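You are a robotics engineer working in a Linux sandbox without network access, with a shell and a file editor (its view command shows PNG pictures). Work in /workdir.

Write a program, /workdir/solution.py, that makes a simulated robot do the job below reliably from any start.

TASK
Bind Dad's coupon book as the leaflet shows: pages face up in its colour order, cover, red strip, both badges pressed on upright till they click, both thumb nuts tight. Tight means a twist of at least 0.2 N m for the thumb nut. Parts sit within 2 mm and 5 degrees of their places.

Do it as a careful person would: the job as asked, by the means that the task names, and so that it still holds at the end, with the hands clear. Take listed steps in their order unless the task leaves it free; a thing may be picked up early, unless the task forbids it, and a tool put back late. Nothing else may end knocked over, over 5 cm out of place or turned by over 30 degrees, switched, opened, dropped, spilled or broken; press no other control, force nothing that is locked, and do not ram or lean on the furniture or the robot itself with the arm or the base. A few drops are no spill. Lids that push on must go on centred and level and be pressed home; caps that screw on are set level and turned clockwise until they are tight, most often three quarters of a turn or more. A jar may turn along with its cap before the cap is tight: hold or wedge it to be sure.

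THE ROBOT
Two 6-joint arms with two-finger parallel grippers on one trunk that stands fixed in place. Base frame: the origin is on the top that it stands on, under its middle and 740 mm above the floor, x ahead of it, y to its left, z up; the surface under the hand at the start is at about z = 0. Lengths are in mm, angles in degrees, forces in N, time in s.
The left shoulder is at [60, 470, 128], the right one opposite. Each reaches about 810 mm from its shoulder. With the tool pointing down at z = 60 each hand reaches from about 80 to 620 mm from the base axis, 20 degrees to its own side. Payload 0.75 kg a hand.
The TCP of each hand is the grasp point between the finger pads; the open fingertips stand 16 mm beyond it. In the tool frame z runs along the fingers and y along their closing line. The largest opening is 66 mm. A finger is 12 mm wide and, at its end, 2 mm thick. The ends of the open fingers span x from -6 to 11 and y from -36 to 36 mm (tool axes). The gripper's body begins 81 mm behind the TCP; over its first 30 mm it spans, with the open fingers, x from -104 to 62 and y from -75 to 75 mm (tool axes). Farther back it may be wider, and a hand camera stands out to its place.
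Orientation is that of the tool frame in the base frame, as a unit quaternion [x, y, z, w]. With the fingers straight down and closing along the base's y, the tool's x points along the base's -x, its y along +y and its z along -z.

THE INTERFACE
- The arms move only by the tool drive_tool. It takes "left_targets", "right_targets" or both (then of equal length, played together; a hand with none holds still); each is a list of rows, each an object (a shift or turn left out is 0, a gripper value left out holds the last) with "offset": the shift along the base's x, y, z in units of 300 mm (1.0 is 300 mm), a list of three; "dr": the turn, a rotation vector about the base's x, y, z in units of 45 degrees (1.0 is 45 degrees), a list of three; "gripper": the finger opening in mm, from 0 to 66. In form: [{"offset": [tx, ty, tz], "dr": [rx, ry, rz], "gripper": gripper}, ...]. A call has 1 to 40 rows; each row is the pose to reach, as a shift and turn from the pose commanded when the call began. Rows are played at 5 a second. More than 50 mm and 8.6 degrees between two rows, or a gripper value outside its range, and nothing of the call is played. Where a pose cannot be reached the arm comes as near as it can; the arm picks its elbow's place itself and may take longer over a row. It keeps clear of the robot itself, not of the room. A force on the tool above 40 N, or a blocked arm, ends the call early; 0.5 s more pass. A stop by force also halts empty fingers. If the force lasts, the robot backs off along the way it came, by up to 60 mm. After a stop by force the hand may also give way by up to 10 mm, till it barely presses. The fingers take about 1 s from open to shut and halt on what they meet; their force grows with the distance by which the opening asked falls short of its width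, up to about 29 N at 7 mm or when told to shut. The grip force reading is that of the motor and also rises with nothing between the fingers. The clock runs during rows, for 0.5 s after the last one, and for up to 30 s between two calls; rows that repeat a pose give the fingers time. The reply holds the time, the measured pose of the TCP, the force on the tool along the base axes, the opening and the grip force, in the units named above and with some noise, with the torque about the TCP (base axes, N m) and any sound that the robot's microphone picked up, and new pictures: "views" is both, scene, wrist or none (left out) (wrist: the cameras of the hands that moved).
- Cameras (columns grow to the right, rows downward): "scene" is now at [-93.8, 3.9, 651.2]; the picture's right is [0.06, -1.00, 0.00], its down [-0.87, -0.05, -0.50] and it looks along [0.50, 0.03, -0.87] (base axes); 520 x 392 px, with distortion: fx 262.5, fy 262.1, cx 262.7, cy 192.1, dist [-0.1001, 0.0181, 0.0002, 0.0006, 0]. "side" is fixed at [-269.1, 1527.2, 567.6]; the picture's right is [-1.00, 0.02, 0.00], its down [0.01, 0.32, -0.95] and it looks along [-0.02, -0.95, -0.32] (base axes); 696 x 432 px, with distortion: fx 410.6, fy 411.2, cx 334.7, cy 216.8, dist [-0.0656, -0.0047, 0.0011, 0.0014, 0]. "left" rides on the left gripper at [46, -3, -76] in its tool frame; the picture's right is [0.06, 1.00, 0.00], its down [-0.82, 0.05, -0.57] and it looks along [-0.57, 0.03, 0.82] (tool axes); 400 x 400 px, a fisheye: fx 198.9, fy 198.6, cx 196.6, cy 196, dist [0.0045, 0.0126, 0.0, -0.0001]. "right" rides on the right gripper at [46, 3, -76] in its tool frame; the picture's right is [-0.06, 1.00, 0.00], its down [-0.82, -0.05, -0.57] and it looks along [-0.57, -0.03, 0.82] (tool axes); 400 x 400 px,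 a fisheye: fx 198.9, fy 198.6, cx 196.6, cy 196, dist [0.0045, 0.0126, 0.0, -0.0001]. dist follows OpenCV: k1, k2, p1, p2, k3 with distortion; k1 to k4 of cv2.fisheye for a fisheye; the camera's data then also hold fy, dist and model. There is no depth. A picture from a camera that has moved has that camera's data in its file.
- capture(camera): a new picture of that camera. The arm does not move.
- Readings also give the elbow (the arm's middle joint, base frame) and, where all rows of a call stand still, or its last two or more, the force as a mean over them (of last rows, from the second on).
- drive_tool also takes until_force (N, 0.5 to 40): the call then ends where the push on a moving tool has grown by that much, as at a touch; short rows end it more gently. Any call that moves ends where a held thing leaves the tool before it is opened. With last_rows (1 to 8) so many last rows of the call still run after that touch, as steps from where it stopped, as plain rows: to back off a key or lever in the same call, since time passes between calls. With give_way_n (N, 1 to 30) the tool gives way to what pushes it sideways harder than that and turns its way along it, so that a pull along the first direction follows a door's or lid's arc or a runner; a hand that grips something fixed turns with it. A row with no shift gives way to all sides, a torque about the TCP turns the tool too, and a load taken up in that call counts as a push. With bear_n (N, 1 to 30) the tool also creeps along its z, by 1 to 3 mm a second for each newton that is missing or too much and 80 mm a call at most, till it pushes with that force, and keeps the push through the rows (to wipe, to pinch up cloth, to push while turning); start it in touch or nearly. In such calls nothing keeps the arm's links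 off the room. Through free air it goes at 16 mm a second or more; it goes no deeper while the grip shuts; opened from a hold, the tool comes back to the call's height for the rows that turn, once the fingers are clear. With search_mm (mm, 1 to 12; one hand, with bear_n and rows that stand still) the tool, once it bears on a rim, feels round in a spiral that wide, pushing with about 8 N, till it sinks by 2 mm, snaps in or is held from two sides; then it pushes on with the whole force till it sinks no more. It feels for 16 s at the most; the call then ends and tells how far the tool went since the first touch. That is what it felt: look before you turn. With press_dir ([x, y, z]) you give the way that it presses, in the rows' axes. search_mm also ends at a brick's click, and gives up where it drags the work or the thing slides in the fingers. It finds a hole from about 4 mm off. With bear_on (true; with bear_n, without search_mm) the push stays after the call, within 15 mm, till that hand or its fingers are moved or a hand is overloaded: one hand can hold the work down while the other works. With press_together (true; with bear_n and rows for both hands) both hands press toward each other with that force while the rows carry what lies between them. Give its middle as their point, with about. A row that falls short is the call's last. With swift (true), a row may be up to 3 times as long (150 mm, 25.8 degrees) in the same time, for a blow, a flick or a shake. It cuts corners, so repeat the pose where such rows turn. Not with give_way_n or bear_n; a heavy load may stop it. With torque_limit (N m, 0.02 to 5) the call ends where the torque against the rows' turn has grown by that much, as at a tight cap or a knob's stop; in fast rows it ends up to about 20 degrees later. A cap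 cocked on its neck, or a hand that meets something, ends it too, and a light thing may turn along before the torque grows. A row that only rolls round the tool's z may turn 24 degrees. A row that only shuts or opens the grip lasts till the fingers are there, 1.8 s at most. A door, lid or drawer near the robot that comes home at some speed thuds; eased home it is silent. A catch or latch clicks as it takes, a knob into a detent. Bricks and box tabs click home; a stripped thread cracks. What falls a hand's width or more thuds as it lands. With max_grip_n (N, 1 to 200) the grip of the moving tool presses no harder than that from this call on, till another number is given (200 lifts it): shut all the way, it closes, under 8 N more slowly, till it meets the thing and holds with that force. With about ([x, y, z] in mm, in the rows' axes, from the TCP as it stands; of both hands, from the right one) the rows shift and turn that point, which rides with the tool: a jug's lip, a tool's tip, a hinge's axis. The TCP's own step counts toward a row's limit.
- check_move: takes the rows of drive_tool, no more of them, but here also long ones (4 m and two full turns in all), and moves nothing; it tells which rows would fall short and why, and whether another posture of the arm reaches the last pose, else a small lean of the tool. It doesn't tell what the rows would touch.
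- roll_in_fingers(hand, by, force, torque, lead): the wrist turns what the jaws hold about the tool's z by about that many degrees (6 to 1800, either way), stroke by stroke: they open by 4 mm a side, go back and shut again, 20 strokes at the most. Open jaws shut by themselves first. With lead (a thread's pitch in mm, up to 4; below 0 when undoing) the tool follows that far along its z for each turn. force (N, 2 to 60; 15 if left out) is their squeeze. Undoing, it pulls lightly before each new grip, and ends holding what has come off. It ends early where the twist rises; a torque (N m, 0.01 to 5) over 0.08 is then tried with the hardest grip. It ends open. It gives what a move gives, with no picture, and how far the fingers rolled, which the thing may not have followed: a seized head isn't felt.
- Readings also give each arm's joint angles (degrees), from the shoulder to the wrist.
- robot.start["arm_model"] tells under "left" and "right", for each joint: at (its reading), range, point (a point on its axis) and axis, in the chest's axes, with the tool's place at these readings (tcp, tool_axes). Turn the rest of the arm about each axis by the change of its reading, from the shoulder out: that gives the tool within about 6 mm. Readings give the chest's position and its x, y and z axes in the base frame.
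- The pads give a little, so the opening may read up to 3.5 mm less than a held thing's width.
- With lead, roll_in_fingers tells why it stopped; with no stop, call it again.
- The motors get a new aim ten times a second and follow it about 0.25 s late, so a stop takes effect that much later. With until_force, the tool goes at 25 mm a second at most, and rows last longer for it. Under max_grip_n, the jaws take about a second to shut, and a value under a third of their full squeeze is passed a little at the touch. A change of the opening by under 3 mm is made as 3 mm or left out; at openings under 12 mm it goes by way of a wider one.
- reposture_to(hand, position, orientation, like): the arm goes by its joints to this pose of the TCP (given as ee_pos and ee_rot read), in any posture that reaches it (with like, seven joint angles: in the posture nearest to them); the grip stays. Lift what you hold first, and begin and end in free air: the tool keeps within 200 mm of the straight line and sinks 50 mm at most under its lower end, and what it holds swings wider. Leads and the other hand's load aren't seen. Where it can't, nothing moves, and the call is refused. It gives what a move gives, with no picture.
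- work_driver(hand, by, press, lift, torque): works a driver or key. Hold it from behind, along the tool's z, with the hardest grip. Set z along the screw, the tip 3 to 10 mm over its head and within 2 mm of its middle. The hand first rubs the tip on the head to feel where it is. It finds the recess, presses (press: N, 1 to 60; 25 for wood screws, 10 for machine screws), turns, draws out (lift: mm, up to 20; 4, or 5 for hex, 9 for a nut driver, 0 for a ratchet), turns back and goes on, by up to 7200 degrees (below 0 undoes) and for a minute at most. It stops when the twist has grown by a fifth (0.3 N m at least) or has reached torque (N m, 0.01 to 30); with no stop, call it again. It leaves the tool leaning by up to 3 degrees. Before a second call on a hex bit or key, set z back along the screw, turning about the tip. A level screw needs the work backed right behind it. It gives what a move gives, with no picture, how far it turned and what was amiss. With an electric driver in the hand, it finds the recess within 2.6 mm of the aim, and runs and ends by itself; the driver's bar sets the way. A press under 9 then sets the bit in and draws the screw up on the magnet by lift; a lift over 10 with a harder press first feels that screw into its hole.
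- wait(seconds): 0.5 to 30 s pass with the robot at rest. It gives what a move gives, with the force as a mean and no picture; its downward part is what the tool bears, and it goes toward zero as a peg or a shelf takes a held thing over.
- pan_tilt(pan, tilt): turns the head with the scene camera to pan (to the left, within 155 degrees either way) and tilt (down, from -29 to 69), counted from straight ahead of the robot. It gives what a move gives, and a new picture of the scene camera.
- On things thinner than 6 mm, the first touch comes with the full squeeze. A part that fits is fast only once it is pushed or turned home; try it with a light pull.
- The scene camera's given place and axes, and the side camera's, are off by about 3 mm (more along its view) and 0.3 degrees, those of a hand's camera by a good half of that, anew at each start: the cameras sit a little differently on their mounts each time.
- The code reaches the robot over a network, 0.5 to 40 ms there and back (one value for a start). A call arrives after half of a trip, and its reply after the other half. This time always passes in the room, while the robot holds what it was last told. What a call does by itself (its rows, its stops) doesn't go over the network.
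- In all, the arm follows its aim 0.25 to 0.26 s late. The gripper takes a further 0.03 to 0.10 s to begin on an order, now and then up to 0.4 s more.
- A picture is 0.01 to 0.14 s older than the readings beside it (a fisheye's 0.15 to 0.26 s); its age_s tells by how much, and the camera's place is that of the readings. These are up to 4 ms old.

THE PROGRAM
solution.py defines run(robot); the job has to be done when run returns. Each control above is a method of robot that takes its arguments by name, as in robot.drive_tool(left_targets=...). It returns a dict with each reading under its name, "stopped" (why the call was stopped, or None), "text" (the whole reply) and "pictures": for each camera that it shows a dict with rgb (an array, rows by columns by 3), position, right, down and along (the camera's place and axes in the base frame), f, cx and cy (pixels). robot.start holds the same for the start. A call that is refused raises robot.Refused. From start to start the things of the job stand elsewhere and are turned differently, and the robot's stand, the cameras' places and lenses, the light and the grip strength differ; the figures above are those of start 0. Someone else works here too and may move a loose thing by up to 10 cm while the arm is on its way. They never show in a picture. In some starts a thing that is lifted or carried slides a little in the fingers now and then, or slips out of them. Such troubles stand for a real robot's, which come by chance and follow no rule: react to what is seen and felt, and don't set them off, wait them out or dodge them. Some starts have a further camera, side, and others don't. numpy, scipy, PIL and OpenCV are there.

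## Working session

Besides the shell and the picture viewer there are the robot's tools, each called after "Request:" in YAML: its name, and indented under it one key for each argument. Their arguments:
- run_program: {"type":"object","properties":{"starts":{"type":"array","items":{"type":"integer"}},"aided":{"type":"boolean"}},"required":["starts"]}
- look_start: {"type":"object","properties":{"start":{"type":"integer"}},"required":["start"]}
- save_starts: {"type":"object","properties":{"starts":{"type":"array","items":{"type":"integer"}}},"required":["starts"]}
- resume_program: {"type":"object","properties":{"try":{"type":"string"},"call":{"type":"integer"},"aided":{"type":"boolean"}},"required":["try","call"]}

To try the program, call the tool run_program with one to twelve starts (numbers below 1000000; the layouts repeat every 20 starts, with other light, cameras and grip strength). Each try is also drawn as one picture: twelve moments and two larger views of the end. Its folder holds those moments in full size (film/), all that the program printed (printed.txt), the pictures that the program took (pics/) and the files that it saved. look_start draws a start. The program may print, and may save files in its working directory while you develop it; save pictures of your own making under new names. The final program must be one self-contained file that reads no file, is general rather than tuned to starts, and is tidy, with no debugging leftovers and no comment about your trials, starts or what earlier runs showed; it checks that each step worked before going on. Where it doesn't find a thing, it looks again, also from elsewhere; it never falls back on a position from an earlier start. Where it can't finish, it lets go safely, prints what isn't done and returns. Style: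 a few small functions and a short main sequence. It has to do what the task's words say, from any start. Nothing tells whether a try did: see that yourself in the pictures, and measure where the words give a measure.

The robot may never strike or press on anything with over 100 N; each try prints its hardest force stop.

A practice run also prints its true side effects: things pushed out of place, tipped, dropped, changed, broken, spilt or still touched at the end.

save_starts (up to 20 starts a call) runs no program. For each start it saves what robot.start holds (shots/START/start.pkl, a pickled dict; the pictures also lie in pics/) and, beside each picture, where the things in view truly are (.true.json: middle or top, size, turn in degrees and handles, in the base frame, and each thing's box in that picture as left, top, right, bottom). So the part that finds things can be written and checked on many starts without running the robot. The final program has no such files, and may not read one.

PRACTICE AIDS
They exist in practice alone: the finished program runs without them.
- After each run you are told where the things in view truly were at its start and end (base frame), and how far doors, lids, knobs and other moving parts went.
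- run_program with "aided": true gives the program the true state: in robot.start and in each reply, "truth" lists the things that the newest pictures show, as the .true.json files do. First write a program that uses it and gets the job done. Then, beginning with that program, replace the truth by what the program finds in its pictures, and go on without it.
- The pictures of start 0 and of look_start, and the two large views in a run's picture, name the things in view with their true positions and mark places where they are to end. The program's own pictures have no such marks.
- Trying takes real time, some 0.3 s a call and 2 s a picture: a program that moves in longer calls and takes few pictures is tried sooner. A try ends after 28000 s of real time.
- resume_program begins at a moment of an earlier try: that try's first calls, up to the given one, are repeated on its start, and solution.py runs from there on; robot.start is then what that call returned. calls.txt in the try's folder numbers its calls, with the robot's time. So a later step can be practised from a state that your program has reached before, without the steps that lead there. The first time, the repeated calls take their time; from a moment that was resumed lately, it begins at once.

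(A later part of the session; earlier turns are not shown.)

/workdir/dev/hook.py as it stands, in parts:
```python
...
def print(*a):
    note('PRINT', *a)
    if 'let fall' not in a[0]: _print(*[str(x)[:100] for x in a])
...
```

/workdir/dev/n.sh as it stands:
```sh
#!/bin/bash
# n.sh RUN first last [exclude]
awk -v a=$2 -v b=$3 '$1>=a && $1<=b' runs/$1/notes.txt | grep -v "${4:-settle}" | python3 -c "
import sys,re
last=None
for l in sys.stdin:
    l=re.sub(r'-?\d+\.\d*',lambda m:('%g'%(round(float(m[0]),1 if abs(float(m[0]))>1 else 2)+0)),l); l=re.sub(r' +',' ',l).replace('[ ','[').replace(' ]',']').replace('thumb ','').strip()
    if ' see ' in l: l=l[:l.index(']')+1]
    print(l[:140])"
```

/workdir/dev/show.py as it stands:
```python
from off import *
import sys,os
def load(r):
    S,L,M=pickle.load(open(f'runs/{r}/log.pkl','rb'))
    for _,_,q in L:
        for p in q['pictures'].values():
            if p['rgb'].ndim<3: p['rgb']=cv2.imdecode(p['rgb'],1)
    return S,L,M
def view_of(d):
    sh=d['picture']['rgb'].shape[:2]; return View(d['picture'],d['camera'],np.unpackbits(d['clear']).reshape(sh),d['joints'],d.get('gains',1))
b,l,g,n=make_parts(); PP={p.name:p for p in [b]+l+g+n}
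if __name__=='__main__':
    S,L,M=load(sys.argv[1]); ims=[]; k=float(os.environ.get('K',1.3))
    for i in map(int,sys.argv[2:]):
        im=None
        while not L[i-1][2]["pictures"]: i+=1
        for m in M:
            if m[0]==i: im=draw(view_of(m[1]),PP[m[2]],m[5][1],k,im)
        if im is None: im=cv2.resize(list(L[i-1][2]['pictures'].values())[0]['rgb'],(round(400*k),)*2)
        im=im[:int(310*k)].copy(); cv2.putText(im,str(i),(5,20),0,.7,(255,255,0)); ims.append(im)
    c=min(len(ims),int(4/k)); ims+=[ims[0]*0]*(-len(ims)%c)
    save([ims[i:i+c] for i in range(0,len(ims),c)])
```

Request:
run_program:
  starts: [142,143,144,145,146,147,148,149,150,151,152,153]

```text
start 142: the program ran to its end; ended at 2040 s after 1083 calls; force stops 0; side effects: none; picture: runs/051_start142/film.png
truly, at the start (base frame, mm): book back board middle [274.0, -1.0, 23.0], turned 42.0 degrees; coupon page middle [355.0, 364.0, 20.0], turned -90.0 degrees; coupon page middle [391.0, 225.0, 20.0], turned 0.0 degrees; coupon page middle [437.0, -329.0, 20.0], turned -89.0 degrees; coupon page middle [265.0, 364.0, 20.0], turned -90.0 degrees; coupon page middle [257.0, -331.0, 20.0], turned -89.0 degrees; coupon page middle [445.0, 364.0, 20.0], turned -90.0 degrees; book front board middle [347.0, -324.0, 22.0], turned -89.0 degrees; spine strip middle [346.0, -217.0, 21.0], turned 1.0 degrees; star badge middle [255.0, 225.0, 11.0], turned -90.0 degrees; thumb nut middle [166.0, -279.0, 7.0], turned -105.0 degrees; heart badge middle [445.0, -165.0, 11.0], turned -89.0 degrees; thumb nut middle [340.0, -166.0, 13.0], turned -89.0 degrees; cover tray middle [347.0, -279.0, 9.0], turned -89.0 degrees; page tray middle [355.0, 320.0, 9.0], turned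 -90.0 degrees; coupon book leaflet middle [622.0, 1.0, 133.0], turned -91.0 degrees
truly, at the end (base frame, mm): book back board middle [242.0, -4.0, 23.0], turned 178.0 degrees; coupon page middle [241.0, -5.0, 9.0], turned 178.0 degrees; coupon page middle [241.0, -4.0, 12.0], turned 178.0 degrees; coupon page middle [241.0, -5.0, 15.0], turned 178.0 degrees; coupon page middle [241.0, -4.0, 18.0], turned 178.0 degrees; coupon page middle [242.0, -5.0, 21.0], turned 179.0 degrees; coupon page middle [242.0, -4.0, 24.0], turned 179.0 degrees; book front board middle [248.0, -5.0, 30.0], turned 179.0 degrees; spine strip middle [248.0, -24.0, 31.0], turned 179.0 degrees; star badge middle [302.0, 6.0, 34.0], turned 179.0 degrees; thumb nut middle [292.0, -26.0, 41.0], turned -130.0 degrees; heart badge middle [194.0, 8.0, 34.0], turned 180.0 degrees; thumb nut middle [202.0, -23.0, 41.0], turned -133.0 degrees; page tray middle [355.0, 320.0, 9.0], turned -90.0 degrees; cover tray middle [347.0, -279.0, 9.0], turned -89.0 degrees; red t-shirt middle [629.0, 410.0, 35.0], its own corners (two of the hem, then the upper outer ends) [[548.0, 415.0, 2.0], [624.0, 433.0, 1.0], [645.0, 312.0, 1.0], [568.0, 483.0, 3.0]], the middle of its top edge [721.0, 357.0, 2.0], 17% lying open
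first thumb nut: tight at 0.31 N m
second thumb nut: tight at 0.34 N m
The book is bound.

start 143: the program ran to its end; ended at 2159 s after 1147 calls; force stops 0; side effects: none; picture: runs/051_start143/film.png
truly, at the start (base frame, mm): book back board middle [239.0, 31.0, 23.0], turned -15.0 degrees; coupon page middle [343.0, 377.0, 20.0], turned -93.0 degrees; coupon page middle [372.0, 236.0, 20.0], turned -3.0 degrees; coupon page middle [437.0, -319.0, 20.0], turned -89.0 degrees; coupon page middle [253.0, 381.0, 20.0], turned -93.0 degrees; coupon page middle [257.0, -323.0, 20.0], turned -89.0 degrees; coupon page middle [433.0, 372.0, 20.0], turned -93.0 degrees; book front board middle [347.0, -315.0, 22.0], turned -89.0 degrees; spine strip middle [345.0, -208.0, 21.0], turned 1.0 degrees; star badge middle [236.0, 243.0, 11.0], turned -93.0 degrees; thumb nut middle [187.0, -311.0, 7.0], turned -114.0 degrees; heart badge middle [444.0, -155.0, 11.0], turned -89.0 degrees; thumb nut middle [339.0, -157.0, 13.0], turned -89.0 degrees; cover tray middle [346.0, -270.0, 9.0], turned -89.0 degrees; page tray middle [340.0, 333.0, 9.0], turned -93.0 degrees; coupon book leaflet middle [620.0, 3.0, 133.0], turned -87.0 degrees
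truly, at the end (base frame, mm): book back board middle [243.0, 4.0, 23.0], turned 169.0 degrees; coupon page middle [244.0, 4.0, 9.0], turned 169.0 degrees; coupon page middle [244.0, 3.0, 12.0], turned 169.0 degrees; coupon page middle [244.0, 4.0, 15.0], turned 168.0 degrees; coupon page middle [244.0, 4.0, 18.0], turned 169.0 degrees; coupon page middle [244.0, 4.0, 21.0], turned 168.0 degrees; coupon page middle [244.0, 3.0, 24.0], turned 169.0 degrees; book front board middle [250.0, 2.0, 30.0], turned 169.0 degrees; spine strip middle [246.0, -17.0, 31.0], turned 169.0 degrees; star badge middle [305.0, 4.0, 34.0], turned 168.0 degrees; thumb nut middle [201.0, -8.0, 41.0], turned -40.0 degrees; heart badge middle [199.0, 24.0, 34.0], turned 171.0 degrees; thumb nut middle [289.0, -26.0, 41.0], turned -135.0 degrees; page tray middle [340.0, 333.0, 9.0], turned -93.0 degrees; cover tray middle [346.0, -270.0, 9.0], turned -89.0 degrees; red t-shirt middle [629.0, 410.0, 35.0], its own corners (two of the hem, then the upper outer ends) [[548.0, 415.0, 2.0], [624.0, 433.0, 1.0], [645.0, 312.0, 1.0], [568.0, 483.0, 3.0]], the middle of its top edge [721.0, 357.0, 2.0], 17% lying open
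truly, parts that move: blue gift mailer left front ear turns from 90 (shut) to 0 (open) degrees: -0 at the start, -0 to -0 on the way, -0 at the end; blue gift mailer right front ear turns from 90 (shut) to 0 (open) degrees: -0 at the start, -0 to -0 on the way, -0 at the end
first thumb nut: tight at 0.33 N m
second thumb nut: stopped in row 7 (right hand): the held thing left the tool
second thumb nut: tight at 0.29 N m
The book is bound.

start 144: the program ran to its end; ended at 2131 s after 1130 calls; force stops 0; side effects: none; picture: runs/051_start144/film.png
truly, at the start (base frame, mm): book back board middle [269.0, 91.0, 23.0], turned 26.0 degrees; coupon page middle [355.0, 367.0, 20.0], turned -90.0 degrees; coupon page middle [392.0, 228.0, 20.0], turned 0.0 degrees; coupon page middle [440.0, -316.0, 20.0], turned -91.0 degrees; coupon page middle [265.0, 366.0, 20.0], turned -90.0 degrees; coupon page middle [260.0, -313.0, 20.0], turned -91.0 degrees; coupon page middle [445.0, 368.0, 20.0], turned -90.0 degrees; book front board middle [350.0, -308.0, 22.0], turned -91.0 degrees; spine strip middle [352.0, -202.0, 21.0], turned -1.0 degrees; star badge middle [256.0, 227.0, 11.0], turned -90.0 degrees; thumb nut middle [240.0, -173.0, 13.0], turned -5.0 degrees; heart badge middle [453.0, -153.0, 11.0], turned -91.0 degrees; thumb nut middle [349.0, -150.0, 13.0], turned -91.0 degrees; page tray middle [355.0, 323.0, 9.0], turned -90.0 degrees; cover tray middle [351.0, -263.0, 9.0], turned -91.0 degrees; coupon book leaflet middle [615.0, 20.0, 133.0], turned -90.0 degrees
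truly, at the end (base frame, mm): book back board middle [237.0, 8.0, 23.0], turned 174.0 degrees; coupon page middle [237.0, 9.0, 9.0], turned 174.0 degrees; coupon page middle [237.0, 9.0, 12.0], turned 174.0 degrees; coupon page middle [237.0, 9.0, 15.0], turned 174.0 degrees; coupon page middle [236.0, 8.0, 18.0], turned 174.0 degrees; coupon page middle [237.0, 9.0, 21.0], turned 174.0 degrees; coupon page middle [237.0, 8.0, 24.0], turned 174.0 degrees; book front board middle [244.0, 7.0, 30.0], turned 174.0 degrees; spine strip middle [242.0, -12.0, 31.0], turned 174.0 degrees; star badge middle [299.0, 14.0, 34.0], turned 174.0 degrees; thumb nut middle [286.0, -16.0, 41.0], turned -43.0 degrees; heart badge middle [191.0, 24.0, 34.0], turned 176.0 degrees; thumb nut middle [196.0, -8.0, 41.0], turned -136.0 degrees; page tray middle [356.0, 323.0, 9.0], turned -89.0 degrees; cover tray middle [350.0, -259.0, 9.0], turned -92.0 degrees; red t-shirt middle [629.0, 410.0, 35.0], its own corners (two of the hem, then the upper outer ends) [[548.0, 415.0, 2.0], [624.0, 433.0, 1.0], [645.0, 312.0, 1.0], [568.0, 483.0, 3.0]], the middle of its top edge [721.0, 357.0, 2.0], 17% lying open
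cover: stopped in row 14 (right hand): the held thing left the tool
cover: stopped in row 11 (left hand): the held thing left the tool
cover: the fingers missed the cover
first thumb nut: tight at 0.27 N m
second thumb nut: tight at 0.27 N m
The book is bound.

start 145: the program ran to its end; ended at 2071 s after 1113 calls; force stops 0; side effects: none; picture: runs/051_start145/film.png
truly, at the start (base frame, mm): book back board middle [269.0, -111.0, 23.0], turned 163.0 degrees; coupon page middle [350.0, 271.0, 20.0], turned -87.0 degrees; coupon page middle [392.0, 134.0, 20.0], turned 3.0 degrees; coupon page middle [448.0, -431.0, 20.0], turned -90.0 degrees; coupon page middle [260.0, 268.0, 20.0], turned -87.0 degrees; coupon page middle [268.0, -432.0, 20.0], turned -90.0 degrees; coupon page middle [440.0, 275.0, 20.0], turned -87.0 degrees; book front board middle [358.0, -425.0, 22.0], turned -90.0 degrees; spine strip middle [357.0, -318.0, 21.0], turned 0.0 degrees; star badge middle [256.0, 128.0, 11.0], turned -87.0 degrees; thumb nut middle [242.0, -272.0, 13.0], turned -115.0 degrees; heart badge middle [457.0, -267.0, 11.0], turned -90.0 degrees; thumb nut middle [352.0, -268.0, 13.0], turned -90.0 degrees; cover tray middle [358.0, -380.0, 9.0], turned -90.0 degrees; page tray middle [352.0, 228.0, 9.0], turned -87.0 degrees; coupon book leaflet middle [620.0, -68.0, 133.0], turned -89.0 degrees
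truly, at the end (base frame, mm): book back board middle [241.0, -33.0, 23.0], turned 171.0 degrees; coupon page middle [242.0, -33.0, 9.0], turned 171.0 degrees; coupon page middle [241.0, -34.0, 12.0], turned 171.0 degrees; coupon page middle [241.0, -34.0, 15.0], turned 171.0 degrees; coupon page middle [242.0, -34.0, 18.0], turned 171.0 degrees; coupon page middle [241.0, -34.0, 21.0], turned 171.0 degrees; coupon page middle [241.0, -34.0, 24.0], turned 171.0 degrees; book front board middle [247.0, -35.0, 30.0], turned 172.0 degrees; spine strip middle [244.0, -54.0, 31.0], turned 172.0 degrees; star badge middle [302.0, -31.0, 34.0], turned 171.0 degrees; thumb nut middle [199.0, -47.0, 41.0], turned 150.0 degrees; heart badge middle [196.0, -15.0, 34.0], turned 172.0 degrees; thumb nut middle [288.0, -61.0, 41.0], turned -133.0 degrees; cover tray middle [358.0, -381.0, 9.0], turned -90.0 degrees; page tray middle [352.0, 228.0, 9.0], turned -87.0 degrees; napkin middle [642.0, -423.0, 22.0], its own corners [[614.0, -323.0, 1.0], [655.0, -447.0, 1.0], [661.0, -528.0, 1.0], [585.0, -359.0, 1.0]], 24% lying open
truly, parts that move: blue gift mailer front wall turns from 90 (shut) to 0 (open) degrees: 0 at the start, 0 to 0 on the way, 0 at the end
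first thumb nut: tight at 0.36 N m
second thumb nut: tight at 0.28 N m
The book is bound.

start 146: the program ran to its end; ended at 2256 s after 1196 calls; force stops 0; side effects: none; picture: runs/051_start146/film.png
truly, at the start (base frame, mm): book back board middle [280.0, 50.0, 23.0], turned 152.0 degrees; coupon page middle [340.0, 348.0, 20.0], turned -88.0 degrees; coupon page middle [380.0, 211.0, 20.0], turned 2.0 degrees; coupon page middle [445.0, -331.0, 20.0], turned -90.0 degrees; coupon page middle [250.0, 346.0, 20.0], turned -88.0 degrees; coupon page middle [265.0, -331.0, 20.0], turned -90.0 degrees; coupon page middle [430.0, 351.0, 20.0], turned -88.0 degrees; book front board middle [355.0, -325.0, 22.0], turned -90.0 degrees; spine strip middle [355.0, -218.0, 21.0], turned 0.0 degrees; star badge middle [244.0, 206.0, 11.0], turned -88.0 degrees; thumb nut middle [232.0, -166.0, 13.0], turned -41.0 degrees; heart badge middle [455.0, -167.0, 11.0], turned -90.0 degrees; thumb nut middle [350.0, -167.0, 13.0], turned -90.0 degrees; cover tray middle [355.0, -280.0, 9.0], turned -90.0 degrees; page tray middle [341.0, 304.0, 9.0], turned -88.0 degrees; coupon book leaflet middle [623.0, 54.0, 133.0], turned -89.0 degrees
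truly, at the end (base frame, mm): book back board middle [238.0, -15.0, 23.0], turned 175.0 degrees; coupon page middle [238.0, -16.0, 9.0], turned 175.0 degrees; coupon page middle [238.0, -15.0, 12.0], turned 175.0 degrees; coupon page middle [237.0, -15.0, 15.0], turned 175.0 degrees; coupon page middle [238.0, -15.0, 18.0], turned 175.0 degrees; coupon page middle [238.0, -16.0, 21.0], turned 175.0 degrees; coupon page middle [239.0, -15.0, 24.0], turned 176.0 degrees; book front board middle [245.0, -16.0, 30.0], turned 175.0 degrees; spine strip middle [243.0, -35.0, 31.0], turned 176.0 degrees; star badge middle [300.0, -9.0, 34.0], turned 176.0 degrees; thumb nut middle [287.0, -39.0, 41.0], turned -82.0 degrees; heart badge middle [192.0, 0.0, 34.0], turned 176.0 degrees; thumb nut middle [198.0, -32.0, 41.0], turned -129.0 degrees; page tray middle [341.0, 304.0, 9.0], turned -88.0 degrees; cover tray middle [355.0, -281.0, 9.0], turned -90.0 degrees; red t-shirt middle [629.0, 410.0, 35.0], its own corners (two of the hem, then the upper outer ends) [[548.0, 415.0, 2.0], [624.0, 433.0, 1.0], [645.0, 312.0, 1.0], [568.0, 483.0, 3.0]], the middle of its top edge [721.0, 357.0, 2.0], 17% lying open
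truly, parts that move: blue gift mailer front wall turns from 90 (shut) to 0 (open) degrees: 0 at the start, 0 to 0 on the way, 0 at the end
first thumb nut: tight at 0.36 N m
second thumb nut: tight at 0.42 N m
The book is bound.

start 147: the program ran to its end; ended at 2008 s after 1076 calls; force stops 0; side effects: none; picture: runs/051_start147/film.png
truly, at the start (base frame, mm): book back board middle [305.0, -111.0, 23.0], turned 139.0 degrees; coupon page middle [341.0, 257.0, 20.0], turned -100.0 degrees; coupon page middle [352.0, 114.0, 20.0], turned -10.0 degrees; coupon page middle [440.0, -435.0, 20.0], turned -91.0 degrees; coupon page middle [253.0, 273.0, 20.0], turned -100.0 degrees; coupon page middle [260.0, -432.0, 20.0], turned -91.0 degrees; coupon page middle [430.0, 241.0, 20.0], turned -100.0 degrees; book front board middle [350.0, -428.0, 22.0], turned -91.0 degrees; spine strip middle [351.0, -321.0, 21.0], turned -1.0 degrees; star badge middle [218.0, 138.0, 11.0], turned -100.0 degrees; thumb nut middle [292.0, -281.0, 13.0], turned -173.0 degrees; heart badge middle [452.0, -271.0, 11.0], turned -91.0 degrees; thumb nut middle [347.0, -269.0, 13.0], turned -91.0 degrees; cover tray middle [351.0, -383.0, 9.0], turned -91.0 degrees; page tray middle [333.0, 214.0, 9.0], turned -100.0 degrees; napkin middle [642.0, -424.0, 22.0], its own corners [[614.0, -323.0, 1.0], [655.0, -447.0, 1.0], [661.0, -528.0, 1.0], [585.0, -359.0, 1.0]], 24% lying open
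truly, at the end (base frame, mm): book back board middle [239.0, -36.0, 23.0], turned 175.0 degrees; coupon page middle [240.0, -36.0, 9.0], turned 175.0 degrees; coupon page middle [240.0, -37.0, 12.0], turned 175.0 degrees; coupon page middle [239.0, -37.0, 15.0], turned 175.0 degrees; coupon page middle [240.0, -36.0, 18.0], turned 175.0 degrees; coupon page middle [239.0, -37.0, 21.0], turned 175.0 degrees; coupon page middle [239.0, -37.0, 24.0], turned 175.0 degrees; book front board middle [246.0, -38.0, 30.0], turned 175.0 degrees; spine strip middle [243.0, -56.0, 31.0], turned 176.0 degrees; star badge middle [301.0, -30.0, 34.0], turned 176.0 degrees; thumb nut middle [199.0, -53.0, 41.0], turned 144.0 degrees; heart badge middle [193.0, -21.0, 34.0], turned 176.0 degrees; thumb nut middle [289.0, -61.0, 41.0], turned -132.0 degrees; cover tray middle [351.0, -383.0, 9.0], turned -91.0 degrees; page tray middle [333.0, 214.0, 9.0], turned -100.0 degrees; napkin middle [642.0, -424.0, 22.0], its own corners [[614.0, -323.0, 1.0], [655.0, -447.0, 1.0], [661.0, -528.0, 1.0], [585.0, -359.0, 1.0]], 24% lying open
truly, parts that move: blue gift mailer right front ear turns from 90 (shut) to 0 (open) degrees: -0 at the start, -0 to -0 on the way, -0 at the end; blue gift mailer left front ear turns from 90 (shut) to 0 (open) degrees: -0 at the start, -0 to -0 on the way, -0 at the end; blue gift mailer front wall turns from 90 (shut) to 0 (open) degrees: 0 at the start, 0 to 0 on the way, 0 at the end
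first thumb nut: tight at 0.41 N m
second thumb nut: tight at 0.30 N m
The book is bound.

start 148: the program ran to its end; ended at 2559 s after 1308 calls; force stops 0; side effects: none; picture: runs/051_start148/film.png
truly, at the start (base frame, mm): book back board middle [377.0, 4.0, 23.0], turned -47.0 degrees; coupon page middle [335.0, 357.0, 20.0], turned -97.0 degrees; coupon page middle [354.0, 215.0, 20.0], turned -7.0 degrees; coupon page middle [445.0, -331.0, 20.0], turned -90.0 degrees; coupon page middle [245.0, 368.0, 20.0], turned -97.0 degrees; coupon page middle [265.0, -331.0, 20.0], turned -90.0 degrees; coupon page middle [424.0, 347.0, 20.0], turned -97.0 degrees; book front board middle [355.0, -325.0, 22.0], turned -90.0 degrees; spine strip middle [355.0, -218.0, 21.0], turned 0.0 degrees; star badge middle [219.0, 231.0, 11.0], turned -97.0 degrees; thumb nut middle [296.0, -165.0, 13.0], turned 30.0 degrees; heart badge middle [455.0, -167.0, 11.0], turned -90.0 degrees; thumb nut middle [350.0, -167.0, 13.0], turned -90.0 degrees; page tray middle [330.0, 313.0, 9.0], turned -97.0 degrees; cover tray middle [355.0, -280.0, 9.0], turned -90.0 degrees; coupon book leaflet middle [615.0, 20.0, 133.0], turned -90.0 degrees
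truly, at the end (base frame, mm): book back board middle [238.0, -9.0, 23.0], turned 172.0 degrees; coupon page middle [238.0, -10.0, 9.0], turned 173.0 degrees; coupon page middle [238.0, -9.0, 12.0], turned 172.0 degrees; coupon page middle [238.0, -9.0, 15.0], turned 172.0 degrees; coupon page middle [238.0, -10.0, 18.0], turned 173.0 degrees; coupon page middle [238.0, -10.0, 21.0], turned 173.0 degrees; coupon page middle [238.0, -10.0, 24.0], turned 173.0 degrees; book front board middle [244.0, -11.0, 30.0], turned 173.0 degrees; spine strip middle [241.0, -30.0, 31.0], turned 173.0 degrees; star badge middle [299.0, -6.0, 34.0], turned 173.0 degrees; thumb nut middle [196.0, -24.0, 41.0], turned -176.0 degrees; heart badge middle [192.0, 8.0, 34.0], turned 172.0 degrees; thumb nut middle [285.0, -36.0, 41.0], turned -159.0 degrees; page tray middle [330.0, 313.0, 9.0], turned -97.0 degrees; cover tray middle [355.0, -280.0, 9.0], turned -90.0 degrees; red t-shirt middle [629.0, 410.0, 35.0], its own corners (two of the hem, then the upper outer ends) [[548.0, 415.0, 2.0], [624.0, 433.0, 1.0], [645.0, 312.0, 1.0], [568.0, 483.0, 3.0]], the middle of its top edge [721.0, 357.0, 2.0], 17% lying open
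red page: the red page has shifted in the fingers
first thumb nut: tight at 0.34 N m
second thumb nut: stopped in row 9 (right hand): the held thing left the tool
second thumb nut: stopped in row 6 (right hand): the held thing left the tool
second thumb nut: tight at 0.29 N m
The book is bound.

start 149: the program ran to its end; ended at 2036 s after 1083 calls; force stops 0; side effects: none; picture: runs/051_start149/film.png
truly, at the start (base frame, mm): book back board middle [321.0, 70.0, 23.0], turned -154.0 degrees; coupon page middle [355.0, 364.0, 20.0], turned -90.0 degrees; coupon page middle [391.0, 225.0, 20.0], turned 0.0 degrees; coupon page middle [445.0, -331.0, 20.0], turned -90.0 degrees; coupon page middle [265.0, 364.0, 20.0], turned -90.0 degrees; coupon page middle [265.0, -331.0, 20.0], turned -90.0 degrees; coupon page middle [445.0, 364.0, 20.0], turned -90.0 degrees; book front board middle [355.0, -325.0, 22.0], turned -90.0 degrees; spine strip middle [355.0, -218.0, 21.0], turned 0.0 degrees; star badge middle [255.0, 225.0, 11.0], turned -90.0 degrees; thumb nut middle [179.0, -251.0, 7.0], turned 107.0 degrees; heart badge middle [455.0, -167.0, 11.0], turned -90.0 degrees; thumb nut middle [350.0, -167.0, 13.0], turned -90.0 degrees; page tray middle [355.0, 320.0, 9.0], turned -90.0 degrees; cover tray middle [355.0, -280.0, 9.0], turned -90.0 degrees; coupon book leaflet middle [615.0, 20.0, 133.0], turned -90.0 degrees
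truly, at the end (base frame, mm): book back board middle [232.0, -15.0, 23.0], turned 173.0 degrees; coupon page middle [232.0, -14.0, 9.0], turned 173.0 degrees; coupon page middle [232.0, -15.0, 12.0], turned 173.0 degrees; coupon page middle [233.0, -15.0, 15.0], turned 173.0 degrees; coupon page middle [233.0, -15.0, 18.0], turned 173.0 degrees; coupon page middle [233.0, -16.0, 21.0], turned 173.0 degrees; coupon page middle [233.0, -15.0, 24.0], turned 173.0 degrees; book front board middle [239.0, -16.0, 30.0], turned 173.0 degrees; spine strip middle [236.0, -35.0, 31.0], turned 174.0 degrees; star badge middle [294.0, -11.0, 34.0], turned 173.0 degrees; thumb nut middle [281.0, -41.0, 41.0], turned 86.0 degrees; heart badge middle [187.0, 2.0, 34.0], turned 173.0 degrees; thumb nut middle [191.0, -30.0, 41.0], turned 95.0 degrees; page tray middle [355.0, 320.0, 9.0], turned -90.0 degrees; cover tray middle [355.0, -280.0, 9.0], turned -90.0 degrees; red t-shirt middle [629.0, 410.0, 35.0], its own corners (two of the hem, then the upper outer ends) [[548.0, 415.0, 2.0], [624.0, 433.0, 1.0], [645.0, 312.0, 1.0], [568.0, 483.0, 3.0]], the middle of its top edge [721.0, 357.0, 2.0], 17% lying open
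first thumb nut: tight at 0.32 N m
second thumb nut: tight at 0.33 N m
The book is bound.

start 150: the program ran to its end; ended at 2117 s after 1137 calls; force stops 0; side effects: none; picture: runs/051_start150/film.png
truly, at the start (base frame, mm): book back board middle [363.0, 99.0, 23.0], turned 11.0 degrees; coupon page middle [340.0, 409.0, 20.0], turned -100.0 degrees; coupon page middle [352.0, 265.0, 20.0], turned -10.0 degrees; coupon page middle [445.0, -281.0, 20.0], turned -90.0 degrees; coupon page middle [252.0, 424.0, 20.0], turned -100.0 degrees; coupon page middle [265.0, -281.0, 20.0], turned -90.0 degrees; coupon page middle [429.0, 393.0, 20.0], turned -100.0 degrees; book front board middle [355.0, -275.0, 22.0], turned -90.0 degrees; spine strip middle [355.0, -168.0, 21.0], turned 0.0 degrees; star badge middle [218.0, 289.0, 11.0], turned -100.0 degrees; thumb nut middle [169.0, -253.0, 7.0], turned 175.0 degrees; heart badge middle [455.0, -117.0, 11.0], turned -90.0 degrees; thumb nut middle [350.0, -117.0, 13.0], turned -90.0 degrees; page tray middle [333.0, 365.0, 9.0], turned -100.0 degrees; cover tray middle [355.0, -230.0, 9.0], turned -90.0 degrees; coupon book leaflet middle [615.0, 70.0, 133.0], turned -90.0 degrees
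truly, at the end (base frame, mm): book back board middle [247.0, 4.0, 23.0], turned 174.0 degrees; coupon page middle [247.0, 5.0, 9.0], turned 174.0 degrees; coupon page middle [247.0, 3.0, 12.0], turned 174.0 degrees; coupon page middle [247.0, 3.0, 15.0], turned 174.0 degrees; coupon page middle [247.0, 3.0, 18.0], turned 174.0 degrees; coupon page middle [247.0, 3.0, 21.0], turned 174.0 degrees; coupon page middle [247.0, 4.0, 24.0], turned 173.0 degrees; book front board middle [253.0, 2.0, 30.0], turned 174.0 degrees; spine strip middle [251.0, -16.0, 31.0], turned 174.0 degrees; star badge middle [308.0, 8.0, 34.0], turned 173.0 degrees; thumb nut middle [295.0, -22.0, 41.0], turned 131.0 degrees; heart badge middle [201.0, 20.0, 34.0], turned 174.0 degrees; thumb nut middle [206.0, -12.0, 41.0], turned -6.0 degrees; page tray middle [333.0, 365.0, 9.0], turned -100.0 degrees; cover tray middle [356.0, -230.0, 9.0], turned -90.0 degrees; red t-shirt middle [629.0, 460.0, 35.0], its own corners (two of the hem, then the upper outer ends) [[548.0, 465.0, 2.0], [624.0, 483.0, 1.0], [645.0, 362.0, 1.0], [568.0, 533.0, 3.0]], the middle of its top edge [721.0, 407.0, 2.0], 17% lying open
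truly, parts that move: blue gift mailer front wall turns from 90 (shut) to 0 (open) degrees: 0 at the start, 0 to 0 on the way, 0 at the end; blue gift mailer left front ear turns from 90 (shut) to 0 (open) degrees: -0 at the start, -0 to -0 on the way, -0 at the end
first thumb nut: tight at 0.35 N m
second thumb nut: the second thumb nut has moved
second thumb nut: tight at 0.27 N m
The book is bound.

start 151: the program ran to its end; ended at 2125 s after 1129 calls; force stops 0; side effects: none; picture: runs/051_start151/film.png
truly, at the start (base frame, mm): book back board middle [297.0, -17.0, 23.0], turned -172.0 degrees; coupon page middle [340.0, 357.0, 20.0], turned -87.0 degrees; coupon page middle [384.0, 221.0, 20.0], turned 3.0 degrees; coupon page middle [445.0, -331.0, 20.0], turned -90.0 degrees; coupon page middle [250.0, 352.0, 20.0], turned -87.0 degrees; coupon page middle [265.0, -331.0, 20.0], turned -90.0 degrees; coupon page middle [430.0, 363.0, 20.0], turned -87.0 degrees; book front board middle [355.0, -325.0, 22.0], turned -90.0 degrees; spine strip middle [355.0, -218.0, 21.0], turned 0.0 degrees; star badge middle [248.0, 213.0, 11.0], turned -87.0 degrees; thumb nut middle [292.0, -167.0, 13.0], turned 168.0 degrees; heart badge middle [455.0, -167.0, 11.0], turned -90.0 degrees; thumb nut middle [350.0, -167.0, 13.0], turned -90.0 degrees; page tray middle [343.0, 313.0, 9.0], turned -87.0 degrees; cover tray middle [355.0, -280.0, 9.0], turned -90.0 degrees; coupon book leaflet middle [621.0, 5.0, 133.0], turned -89.0 degrees
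truly, at the end (base frame, mm): book back board middle [236.0, -3.0, 23.0], turned 172.0 degrees; coupon page middle [236.0, -3.0, 9.0], turned 173.0 degrees; coupon page middle [236.0, -2.0, 12.0], turned 172.0 degrees; coupon page middle [236.0, -3.0, 15.0], turned 172.0 degrees; coupon page middle [236.0, -4.0, 18.0], turned 172.0 degrees; coupon page middle [236.0, -4.0, 21.0], turned 172.0 degrees; coupon page middle [236.0, -4.0, 24.0], turned 172.0 degrees; book front board middle [242.0, -5.0, 30.0], turned 172.0 degrees; spine strip middle [240.0, -24.0, 31.0], turned 173.0 degrees; star badge middle [297.0, 0.0, 33.0], turned 172.0 degrees; thumb nut middle [284.0, -30.0, 41.0], turned 133.0 degrees; heart badge middle [190.0, 14.0, 34.0], turned 172.0 degrees; thumb nut middle [194.0, -18.0, 41.0], turned -130.0 degrees; page tray middle [343.0, 313.0, 9.0], turned -87.0 degrees; cover tray middle [355.0, -280.0, 9.0], turned -90.0 degrees; red t-shirt middle [629.0, 410.0, 35.0], its own corners (two of the hem, then the upper outer ends) [[548.0, 415.0, 2.0], [624.0, 433.0, 1.0], [645.0, 312.0, 1.0], [568.0, 483.0, 3.0]], the middle of its top edge [721.0, 357.0, 2.0], 17% lying open
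first thumb nut: tight at 0.30 N m
second thumb nut: tight at 0.36 N m
The book is bound.

start 152: the program ran to its end; ended at 2473 s after 1275 calls; force stops 0; side effects: none; picture: runs/051_start152/film.png
truly, at the start (base frame, mm): book back board middle [282.0, 6.0, 23.0], turned 163.0 degrees; coupon page middle [340.0, 351.0, 20.0], turned -91.0 degrees; coupon page middle [375.0, 212.0, 20.0], turned -1.0 degrees; coupon page middle [445.0, -331.0, 20.0], turned -90.0 degrees; coupon page middle [250.0, 352.0, 20.0], turned -91.0 degrees; coupon page middle [265.0, -331.0, 20.0], turned -90.0 degrees; coupon page middle [430.0, 350.0, 20.0], turned -91.0 degrees; book front board middle [355.0, -325.0, 22.0], turned -90.0 degrees; spine strip middle [355.0, -218.0, 21.0], turned 0.0 degrees; star badge middle [239.0, 213.0, 11.0], turned -91.0 degrees; thumb nut middle [294.0, -164.0, 13.0], turned 28.0 degrees; heart badge middle [455.0, -167.0, 11.0], turned -90.0 degrees; thumb nut middle [350.0, -167.0, 13.0], turned -90.0 degrees; page tray middle [340.0, 307.0, 9.0], turned -91.0 degrees; coupon book leaflet middle [618.0, 28.0, 133.0], turned -90.0 degrees; cover tray middle [355.0, -280.0, 9.0], turned -90.0 degrees
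truly, at the end (base frame, mm): book back board middle [240.0, -52.0, 23.0], turned 171.0 degrees; coupon page middle [240.0, -52.0, 9.0], turned 171.0 degrees; coupon page middle [241.0, -51.0, 12.0], turned 171.0 degrees; coupon page middle [241.0, -52.0, 15.0], turned 171.0 degrees; coupon page middle [241.0, -52.0, 18.0], turned 171.0 degrees; coupon page middle [241.0, -53.0, 21.0], turned 171.0 degrees; coupon page middle [241.0, -52.0, 24.0], turned 171.0 degrees; book front board middle [247.0, -54.0, 30.0], turned 171.0 degrees; spine strip middle [244.0, -73.0, 31.0], turned 171.0 degrees; star badge middle [302.0, -50.0, 34.0], turned 171.0 degrees; thumb nut middle [198.0, -66.0, 41.0], turned -3.0 degrees; heart badge middle [195.0, -34.0, 34.0], turned 173.0 degrees; thumb nut middle [287.0, -80.0, 41.0], turned -140.0 degrees; page tray middle [340.0, 307.0, 9.0], turned -91.0 degrees; cover tray middle [355.0, -280.0, 9.0], turned -90.0 degrees; red t-shirt middle [629.0, 410.0, 35.0], its own corners (two of the hem, then the upper outer ends) [[548.0, 415.0, 2.0], [624.0, 433.0, 1.0], [645.0, 312.0, 1.0], [568.0, 483.0, 3.0]], the middle of its top edge [721.0, 357.0, 2.0], 17% lying open
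truly, parts that move: blue gift mailer right front ear turns from 90 (shut) to 0 (open) degrees: -0 at the start, -0 to -0 on the way, -0 at the end; blue gift mailer front wall turns from 90 (shut) to 0 (open) degrees: 0 at the start, 0 to 0 on the way, 0 at the end
red page: the left hand does not come to rest where it should
yellow page: stopped in row 10 (right hand): the held thing left the tool
yellow page: stopped in row 5 (left hand): the held thing left the tool
star badge: the book has moved
star badge: the book has moved
first thumb nut: tight at 0.28 N m
second thumb nut: tight at 0.27 N m
The book is bound.

start 153: the program ran to its end; ended at 2000 s after 1064 calls; force stops 0; side effects: none; picture: runs/051_start153/film.png
truly, at the start (base frame, mm): book back board middle [322.0, -12.0, 23.0], turned -81.0 degrees; coupon page middle [340.0, 343.0, 20.0], turned -92.0 degrees; coupon page middle [372.0, 203.0, 20.0], turned -2.0 degrees; coupon page middle [437.0, -326.0, 20.0], turned -91.0 degrees; coupon page middle [250.0, 346.0, 20.0], turned -92.0 degrees; coupon page middle [257.0, -324.0, 20.0], turned -91.0 degrees; coupon page middle [430.0, 340.0, 20.0], turned -92.0 degrees; book front board middle [347.0, -319.0, 22.0], turned -91.0 degrees; spine strip middle [348.0, -212.0, 21.0], turned -1.0 degrees; star badge middle [236.0, 207.0, 11.0], turned -92.0 degrees; thumb nut middle [259.0, -161.0, 13.0], turned -91.0 degrees; heart badge middle [449.0, -163.0, 11.0], turned -91.0 degrees; thumb nut middle [344.0, -161.0, 13.0], turned -91.0 degrees; page tray middle [339.0, 299.0, 9.0], turned -92.0 degrees; cover tray middle [348.0, -274.0, 9.0], turned -91.0 degrees; coupon book leaflet middle [618.0, 35.0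, 133.0], turned -90.0 degrees
truly, at the end (base frame, mm): book back board middle [239.0, -5.0, 23.0], turned 176.0 degrees; coupon page middle [239.0, -5.0, 9.0], turned 176.0 degrees; coupon page middle [239.0, -5.0, 12.0], turned 176.0 degrees; coupon page middle [239.0, -5.0, 15.0], turned 176.0 degrees; coupon page middle [239.0, -5.0, 18.0], turned 176.0 degrees; coupon page middle [239.0, -6.0, 21.0], turned 176.0 degrees; coupon page middle [239.0, -6.0, 24.0], turned 176.0 degrees; book front board middle [245.0, -6.0, 30.0], turned 176.0 degrees; spine strip middle [243.0, -26.0, 31.0], turned 177.0 degrees; star badge middle [300.0, 2.0, 34.0], turned 177.0 degrees; thumb nut middle [288.0, -28.0, 41.0], turned -128.0 degrees; heart badge middle [192.0, 9.0, 34.0], turned 177.0 degrees; thumb nut middle [198.0, -23.0, 41.0], turned -124.0 degrees; page tray middle [339.0, 301.0, 9.0], turned -92.0 degrees; cover tray middle [348.0, -274.0, 9.0], turned -91.0 degrees; red t-shirt middle [629.0, 410.0, 35.0], its own corners (two of the hem, then the upper outer ends) [[548.0, 415.0, 2.0], [624.0, 433.0, 1.0], [645.0, 312.0, 1.0], [568.0, 483.0, 3.0]], the middle of its top edge [721.0, 357.0, 2.0], 17% lying open
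truly, parts that move: blue gift mailer front wall turns from 90 (shut) to 0 (open) degrees: 0 at the start, 0 to 0 on the way, 0 at the end
first thumb nut: tight at 0.30 N m
second thumb nut: tight at 0.32 N m
The book is bound.
```

View /workdir/runs/051_start152/film.png

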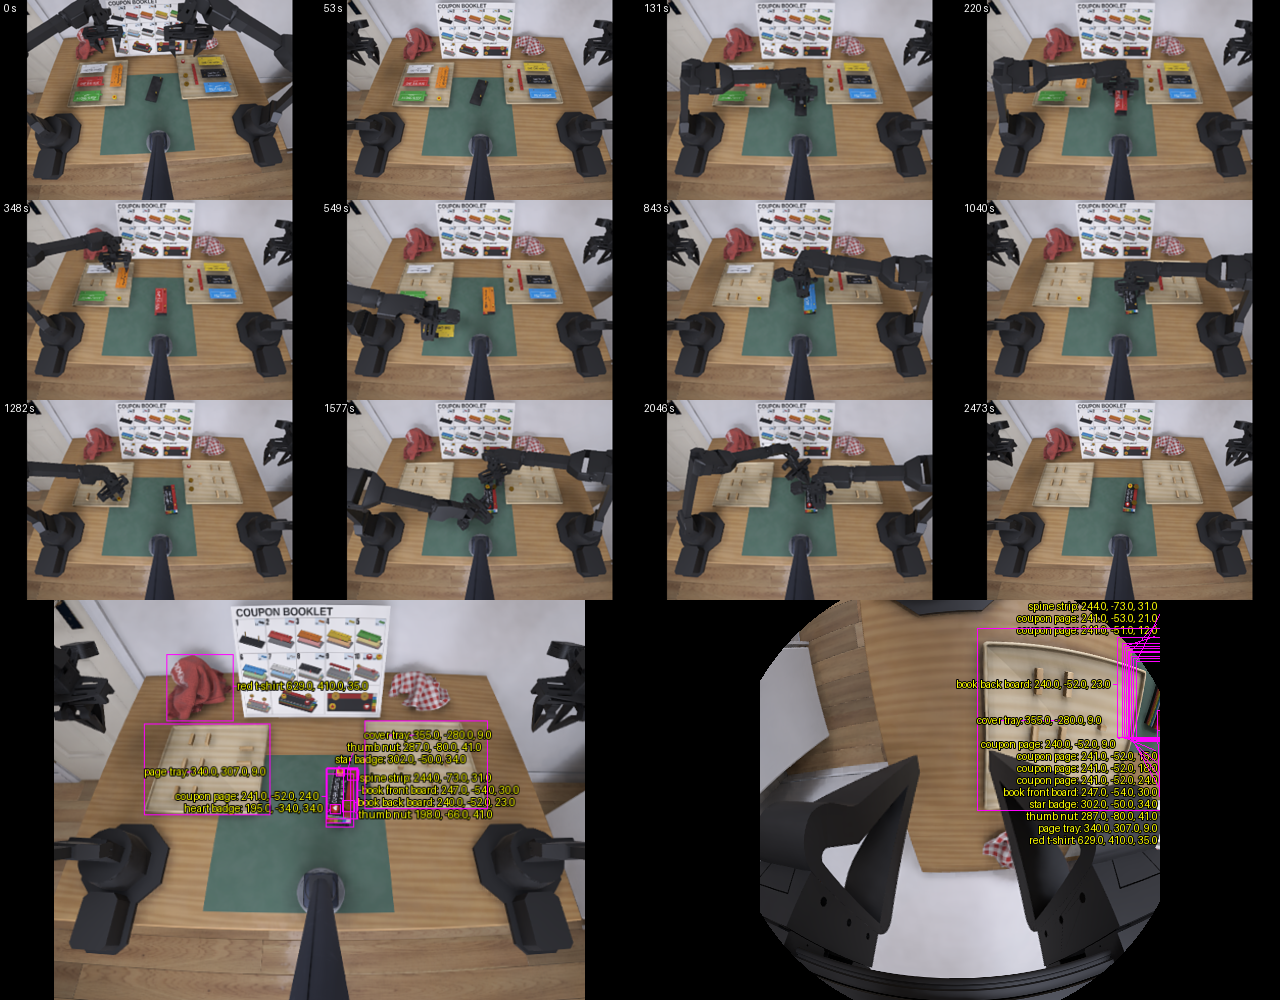

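```bash
cd /workdir && python3 - <<'EOF'
import glob,re,numpy as np
for f in sorted(glob.glob('runs/051*/notes.txt')):
    tw=[]; out=[]
    for l in open(f):
        if m:=re.match(r'\d+\s+twisted \[(.*?)\]',l): tw.append(np.array(m[1].split(),float))
        if 'tight at' in l:
            out.append(' | '.join(' '.join('%d'%round(x*100) for x in t[-4:])+f' ({len(t)})' for t in tw[-2:])); tw=[]
    ask=[l.split()[-1] for l in open(f) if 'ASKEW' in l]
    print(f[14:-10], ' || '.join(out), ask)
EOF
grep -n "PRINT\|=====" runs/051_start152/notes.txt | cut -d: -f2- | cut -c1-110
```

```text
142 26 32 34 (3) | -3 -5 9 31 (5) || 27 31 31 (3) | -3 12 20 34 (6) ['-0.44', '0.09']
143 32 36 (2) | 6 -10 15 33 (4) || 28 30 38 (3) | -13 -1 9 29 (5) ['-0.75', '1.85']
144 27 27 39 (3) | -10 -5 11 27 (5) || 21 28 27 37 (4) | 4 -9 1 27 (6) ['0.28', '1.52']
145 28 35 (2) | -8 -7 15 36 (4) || 17 21 22 38 (9) | 7 13 28 (3) ['-1.69', '-0.09']
146 37 (1) | -6 25 36 (3) || 19 36 (2) | -3 21 24 42 (5) ['-0.13', '1.84']
147 23 32 35 (3) | -6 -7 10 41 (5) || 25 42 (2) | -17 -9 14 30 (4) ['0.66', '-0.47']
148 24 29 30 35 (5) | 34 (1) || 23 26 29 35 (11) | -1 -14 4 29 (5) ['-0.62', '-1.37']
149 26 29 32 (3) | 14 2 12 32 (5) || 27 32 30 (3) | -14 -4 16 33 (5) ['-0.55', '0.86']
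150 20 30 28 34 (4) | -1 -2 7 35 (6) || 23 24 27 33 (5) | -1 -10 8 27 (7) ['-1.75', '0.95']
151 27 29 34 (3) | -10 2 13 30 (5) || 27 28 35 (3) | 9 -5 7 36 (5) ['-0.32', '0.15']
152 26 24 32 28 (8) | 28 (1) || 28 28 32 (3) | 2 -10 19 27 (6) ['0.54', '0.94']
153 27 34 (2) | -5 -13 4 30 (4) || 33 45 (2) | -11 10 20 32 (4) ['0.42', '0.61']
34 ===== back board left 52.1
56 ===== red page left 142.6
89 PRINT red page: the left hand does not come to rest where it should
95 ===== red page left 238.7
133 ===== orange page left 324.8
167 ===== yellow page right 97.0
190 PRINT yellow page: stopped in row 10 (right hand): the held thing left the tool
192 ===== yellow page left 450.5
228 PRINT yellow page: stopped in row 5 (left hand): the held thing left the tool
230 ===== yellow page left 540.7
298 ===== green page left 687.0
335 ===== blue page right 537.6
384 ===== white page left 774.5
428 ===== cover right 879.1
464 ===== strip right 1051.3
509 ===== star badge left 978.6
530 PRINT star badge: the book has moved
535 ===== star badge left 1199.1
555 PRINT star badge: the book has moved
560 ===== star badge left 1252.1
595 ===== heart badge right 1146.1
631 ===== first thumb nut right 1393.1
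952 PRINT first thumb nut: tight at 0.28 N m
952 ===== second thumb nut right 1911.6
1274 PRINT second thumb nut: tight at 0.27 N m
1274 PRINT The book is bound.
```

```bash
cd /workdir && dev/n.sh 051_start152 72 96 'sink\|facing' | head -40; dev/n.sh 051_start152 512 583 'sink\|facing\|settle' | grep -v "see star"; grep "measured" runs/051_start152/notes.txt | awk '{print}' | python3 -c "
import sys,re
for l in sys.stdin:
    m=re.match(r'(\d+)\s+measured (.*?) ([\d.]+) \[(.*?)\]',l); p=list(map(float,m[4].split()))
    if abs(p[0]-240)<20 and abs(p[1])<90: print(m[1],m[2].split()[0],round(p[1]),end='; ')
"; python3 dev/show.py 051_start152 530 555 581
```

```text
72 gripped red page 56.8 [-2.1 -0.39 8.8 0.51 0.6 -179.9]
75 held red page 0.96 [-2 0.06 10.1 -0.1 0.51 -180]
75 see back board 0.77 0.91 [228.1 4.4 8.6 -0.01 0.05 179.5]
75 see back board 0.77 0.91 [228.1 4.4 8.6 -0.01 0.05 179.5]
78 settle [0.67 0.02 0.92 -0.17 0.08 0.29]
79 settle [-0.66 0.17 -0.76 0.05 -0.16 -0.06]
80 settle [2.2 1.4 -3.6 0.4 -0.27 -0.17]
81 settle [2.2 1.8 -3.6 0.4 -0.27 0.17]
82 settle [2.6 2.6 -3.6 0.52 -0.16 0.17]
83 settle [1.9 2.4 -3.8 0.53 0.19 -0.06]
84 settle [2.2 2.2 -3.8 0.4 -0.15 0.05]
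85 settle [1.6 2.1 -3.6 0.52 0.07 0.17]
86 settle [2.6 2 -3.2 0.52 0.07 0.06]
87 settle [1.8 1.6 -3.3 0.52 0.19 0.29]
88 settle [1 0.71 -2.9 0.17 -0.15 0.28]
89 settle [2.1 1.4 -2.9 0.41 0.07 0.06]
89 PRINT red page: the left hand does not come to rest where it should
91 held red page 0.97 [-2.1 0.03 1.8 0.52 0.61 179.8]
93 ease [-1.8, -1.3, 9.5] [343.1 371.3 19.1]
95 ===== red page left 238.7
514 measured star badge 1 [242.1 218.7 14.7] -0.65 [-0.03 0]
516 see strip 0.94 1 [243.3 -62 34.1 0 0 -176.1]
516 see strip 0.94 1 [243.3 -62 34.1 0 0 -176.1]
518 see strip 1 1 [243 -61.7 34.2 0 -0.01 -176.2]
518 see strip 1 1 [243 -61.7 34.2 0 -0.01 -176.2]
518 measured strip 1 [243.1 -61.7 34.5] -176.2 [0.07 0.03]
518 SEATED? star badge [-52.8 244.9 -23.7 0 0 85.6]
526 gripped star badge 20.5 [-1.6 0.08 5.1 -0.22 -0.15 -14.6]
527 held star badge 1 [-0.74 0.19 5.2 -0.22 -0.14 -14.8]
530 held star badge 1 [-0.88 0.16 5.3 -0.22 -0.14 -15]
530 see strip 0.96 0.6 [243.4 -61.7 34.5 0 -0.01 -176.2]
530 see strip 0.96 0.6 [243.4 -61.7 34.5 0 -0.01 -176.2]
530 PRINT star badge: the book has moved
532 held star badge 0.94 [-1.5 0.15 5.1 -0.21 -0.14 -16.7]
535 ===== star badge left 1199.1
539 measured star badge 1 [241.1 217.2 14.2] -0.91 [-0.02 0]
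541 see strip 0.94 1 [243.4 -62 34.4 0 0 -176.2]
541 see strip 0.94 1 [243.4 -62 34.4 0 0 -176.2]
543 see strip 1 1 [243.3 -61.9 34.2 0 0 -176.3]
543 see strip 1 1 [243.3 -61.9 34.2 0 0 -176.3]
543 measured strip 1 [243.3 -61.9 34.5] -176.3 [0.04 0.01]
543 SEATED? star badge [-54.1 243.6 -24.3 0 0 85.4]
551 gripped star badge 21.1 [-1.1 0.98 6.1 0.03 0 89]
552 held star badge 1 [-0.42 0.11 6.1 0.04 0.01 90.2]
555 held star badge 1 [-0.46 0.1 6.1 0.05 0.02 89.7]
555 see strip 0.86 0.6 [243.4 -61.9 34.4 -0.01 0 -175.6]
555 see strip 0.72 0.6 [243.3 -59.8 34.4 -0.01 -0.01 -176]
555 PRINT star badge: the book has moved
557 held star badge 1 [-0.38 0.11 6 0.06 0.03 89.9]
560 ===== star badge left 1252.1
564 measured star badge 0.98 [241.2 216.9 14.9] -1.3 [-0.02 0]
566 see strip 0.95 1 [243 -61.9 34.4 0 0 -176.1]
566 see strip 0.95 1 [243 -61.9 34.4 0 0 -176.1]
568 see strip 1 1 [242.8 -61.8 34.2 -0.01 0.01 -176.2]
568 see strip 1 1 [242.8 -61.8 34.2 -0.01 0.01 -176.2]
568 measured strip 1 [242.9 -61.8 34.4] -176.2 [0.05 0]
568 SEATED? star badge [-53.5 243.2 -23.6 0 0 84.9]
576 gripped star badge 21.1 [-1.9 -0.45 7 0.16 0.46 -45.8]
577 held star badge 1 [-1.1 0.06 7 0.16 0.47 -46.2]
580 held star badge 0.91 [-1.3 0.06 7.6 0.15 0.46 -46.2]
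580 see strip 0.77 0.8 [243.5 -61.7 34.4 0 0 -176]
580 see strip 0.77 0.8 [243.5 -61.6 34.3 0 0 -176.1]
580 base 0.99 [-1.1 -1.2 -0.16 -0.04 -0.01 -0.04]
56 back 4; 64 back 4; 103 back 3; 132 red 4; 141 red 3; 166 orange 4; 176 orange 2; Traceback (most recent call last):
  File "<string>", line 4, in <module>
    m=re.match(r'(\d+)\s+measured (.*?) ([\d.]+) \[(.*?)\]',l); p=list(map(float,m[4].split()))
                                                                                 ~^^^
TypeError: 'NoneType' object is not subscriptable
```

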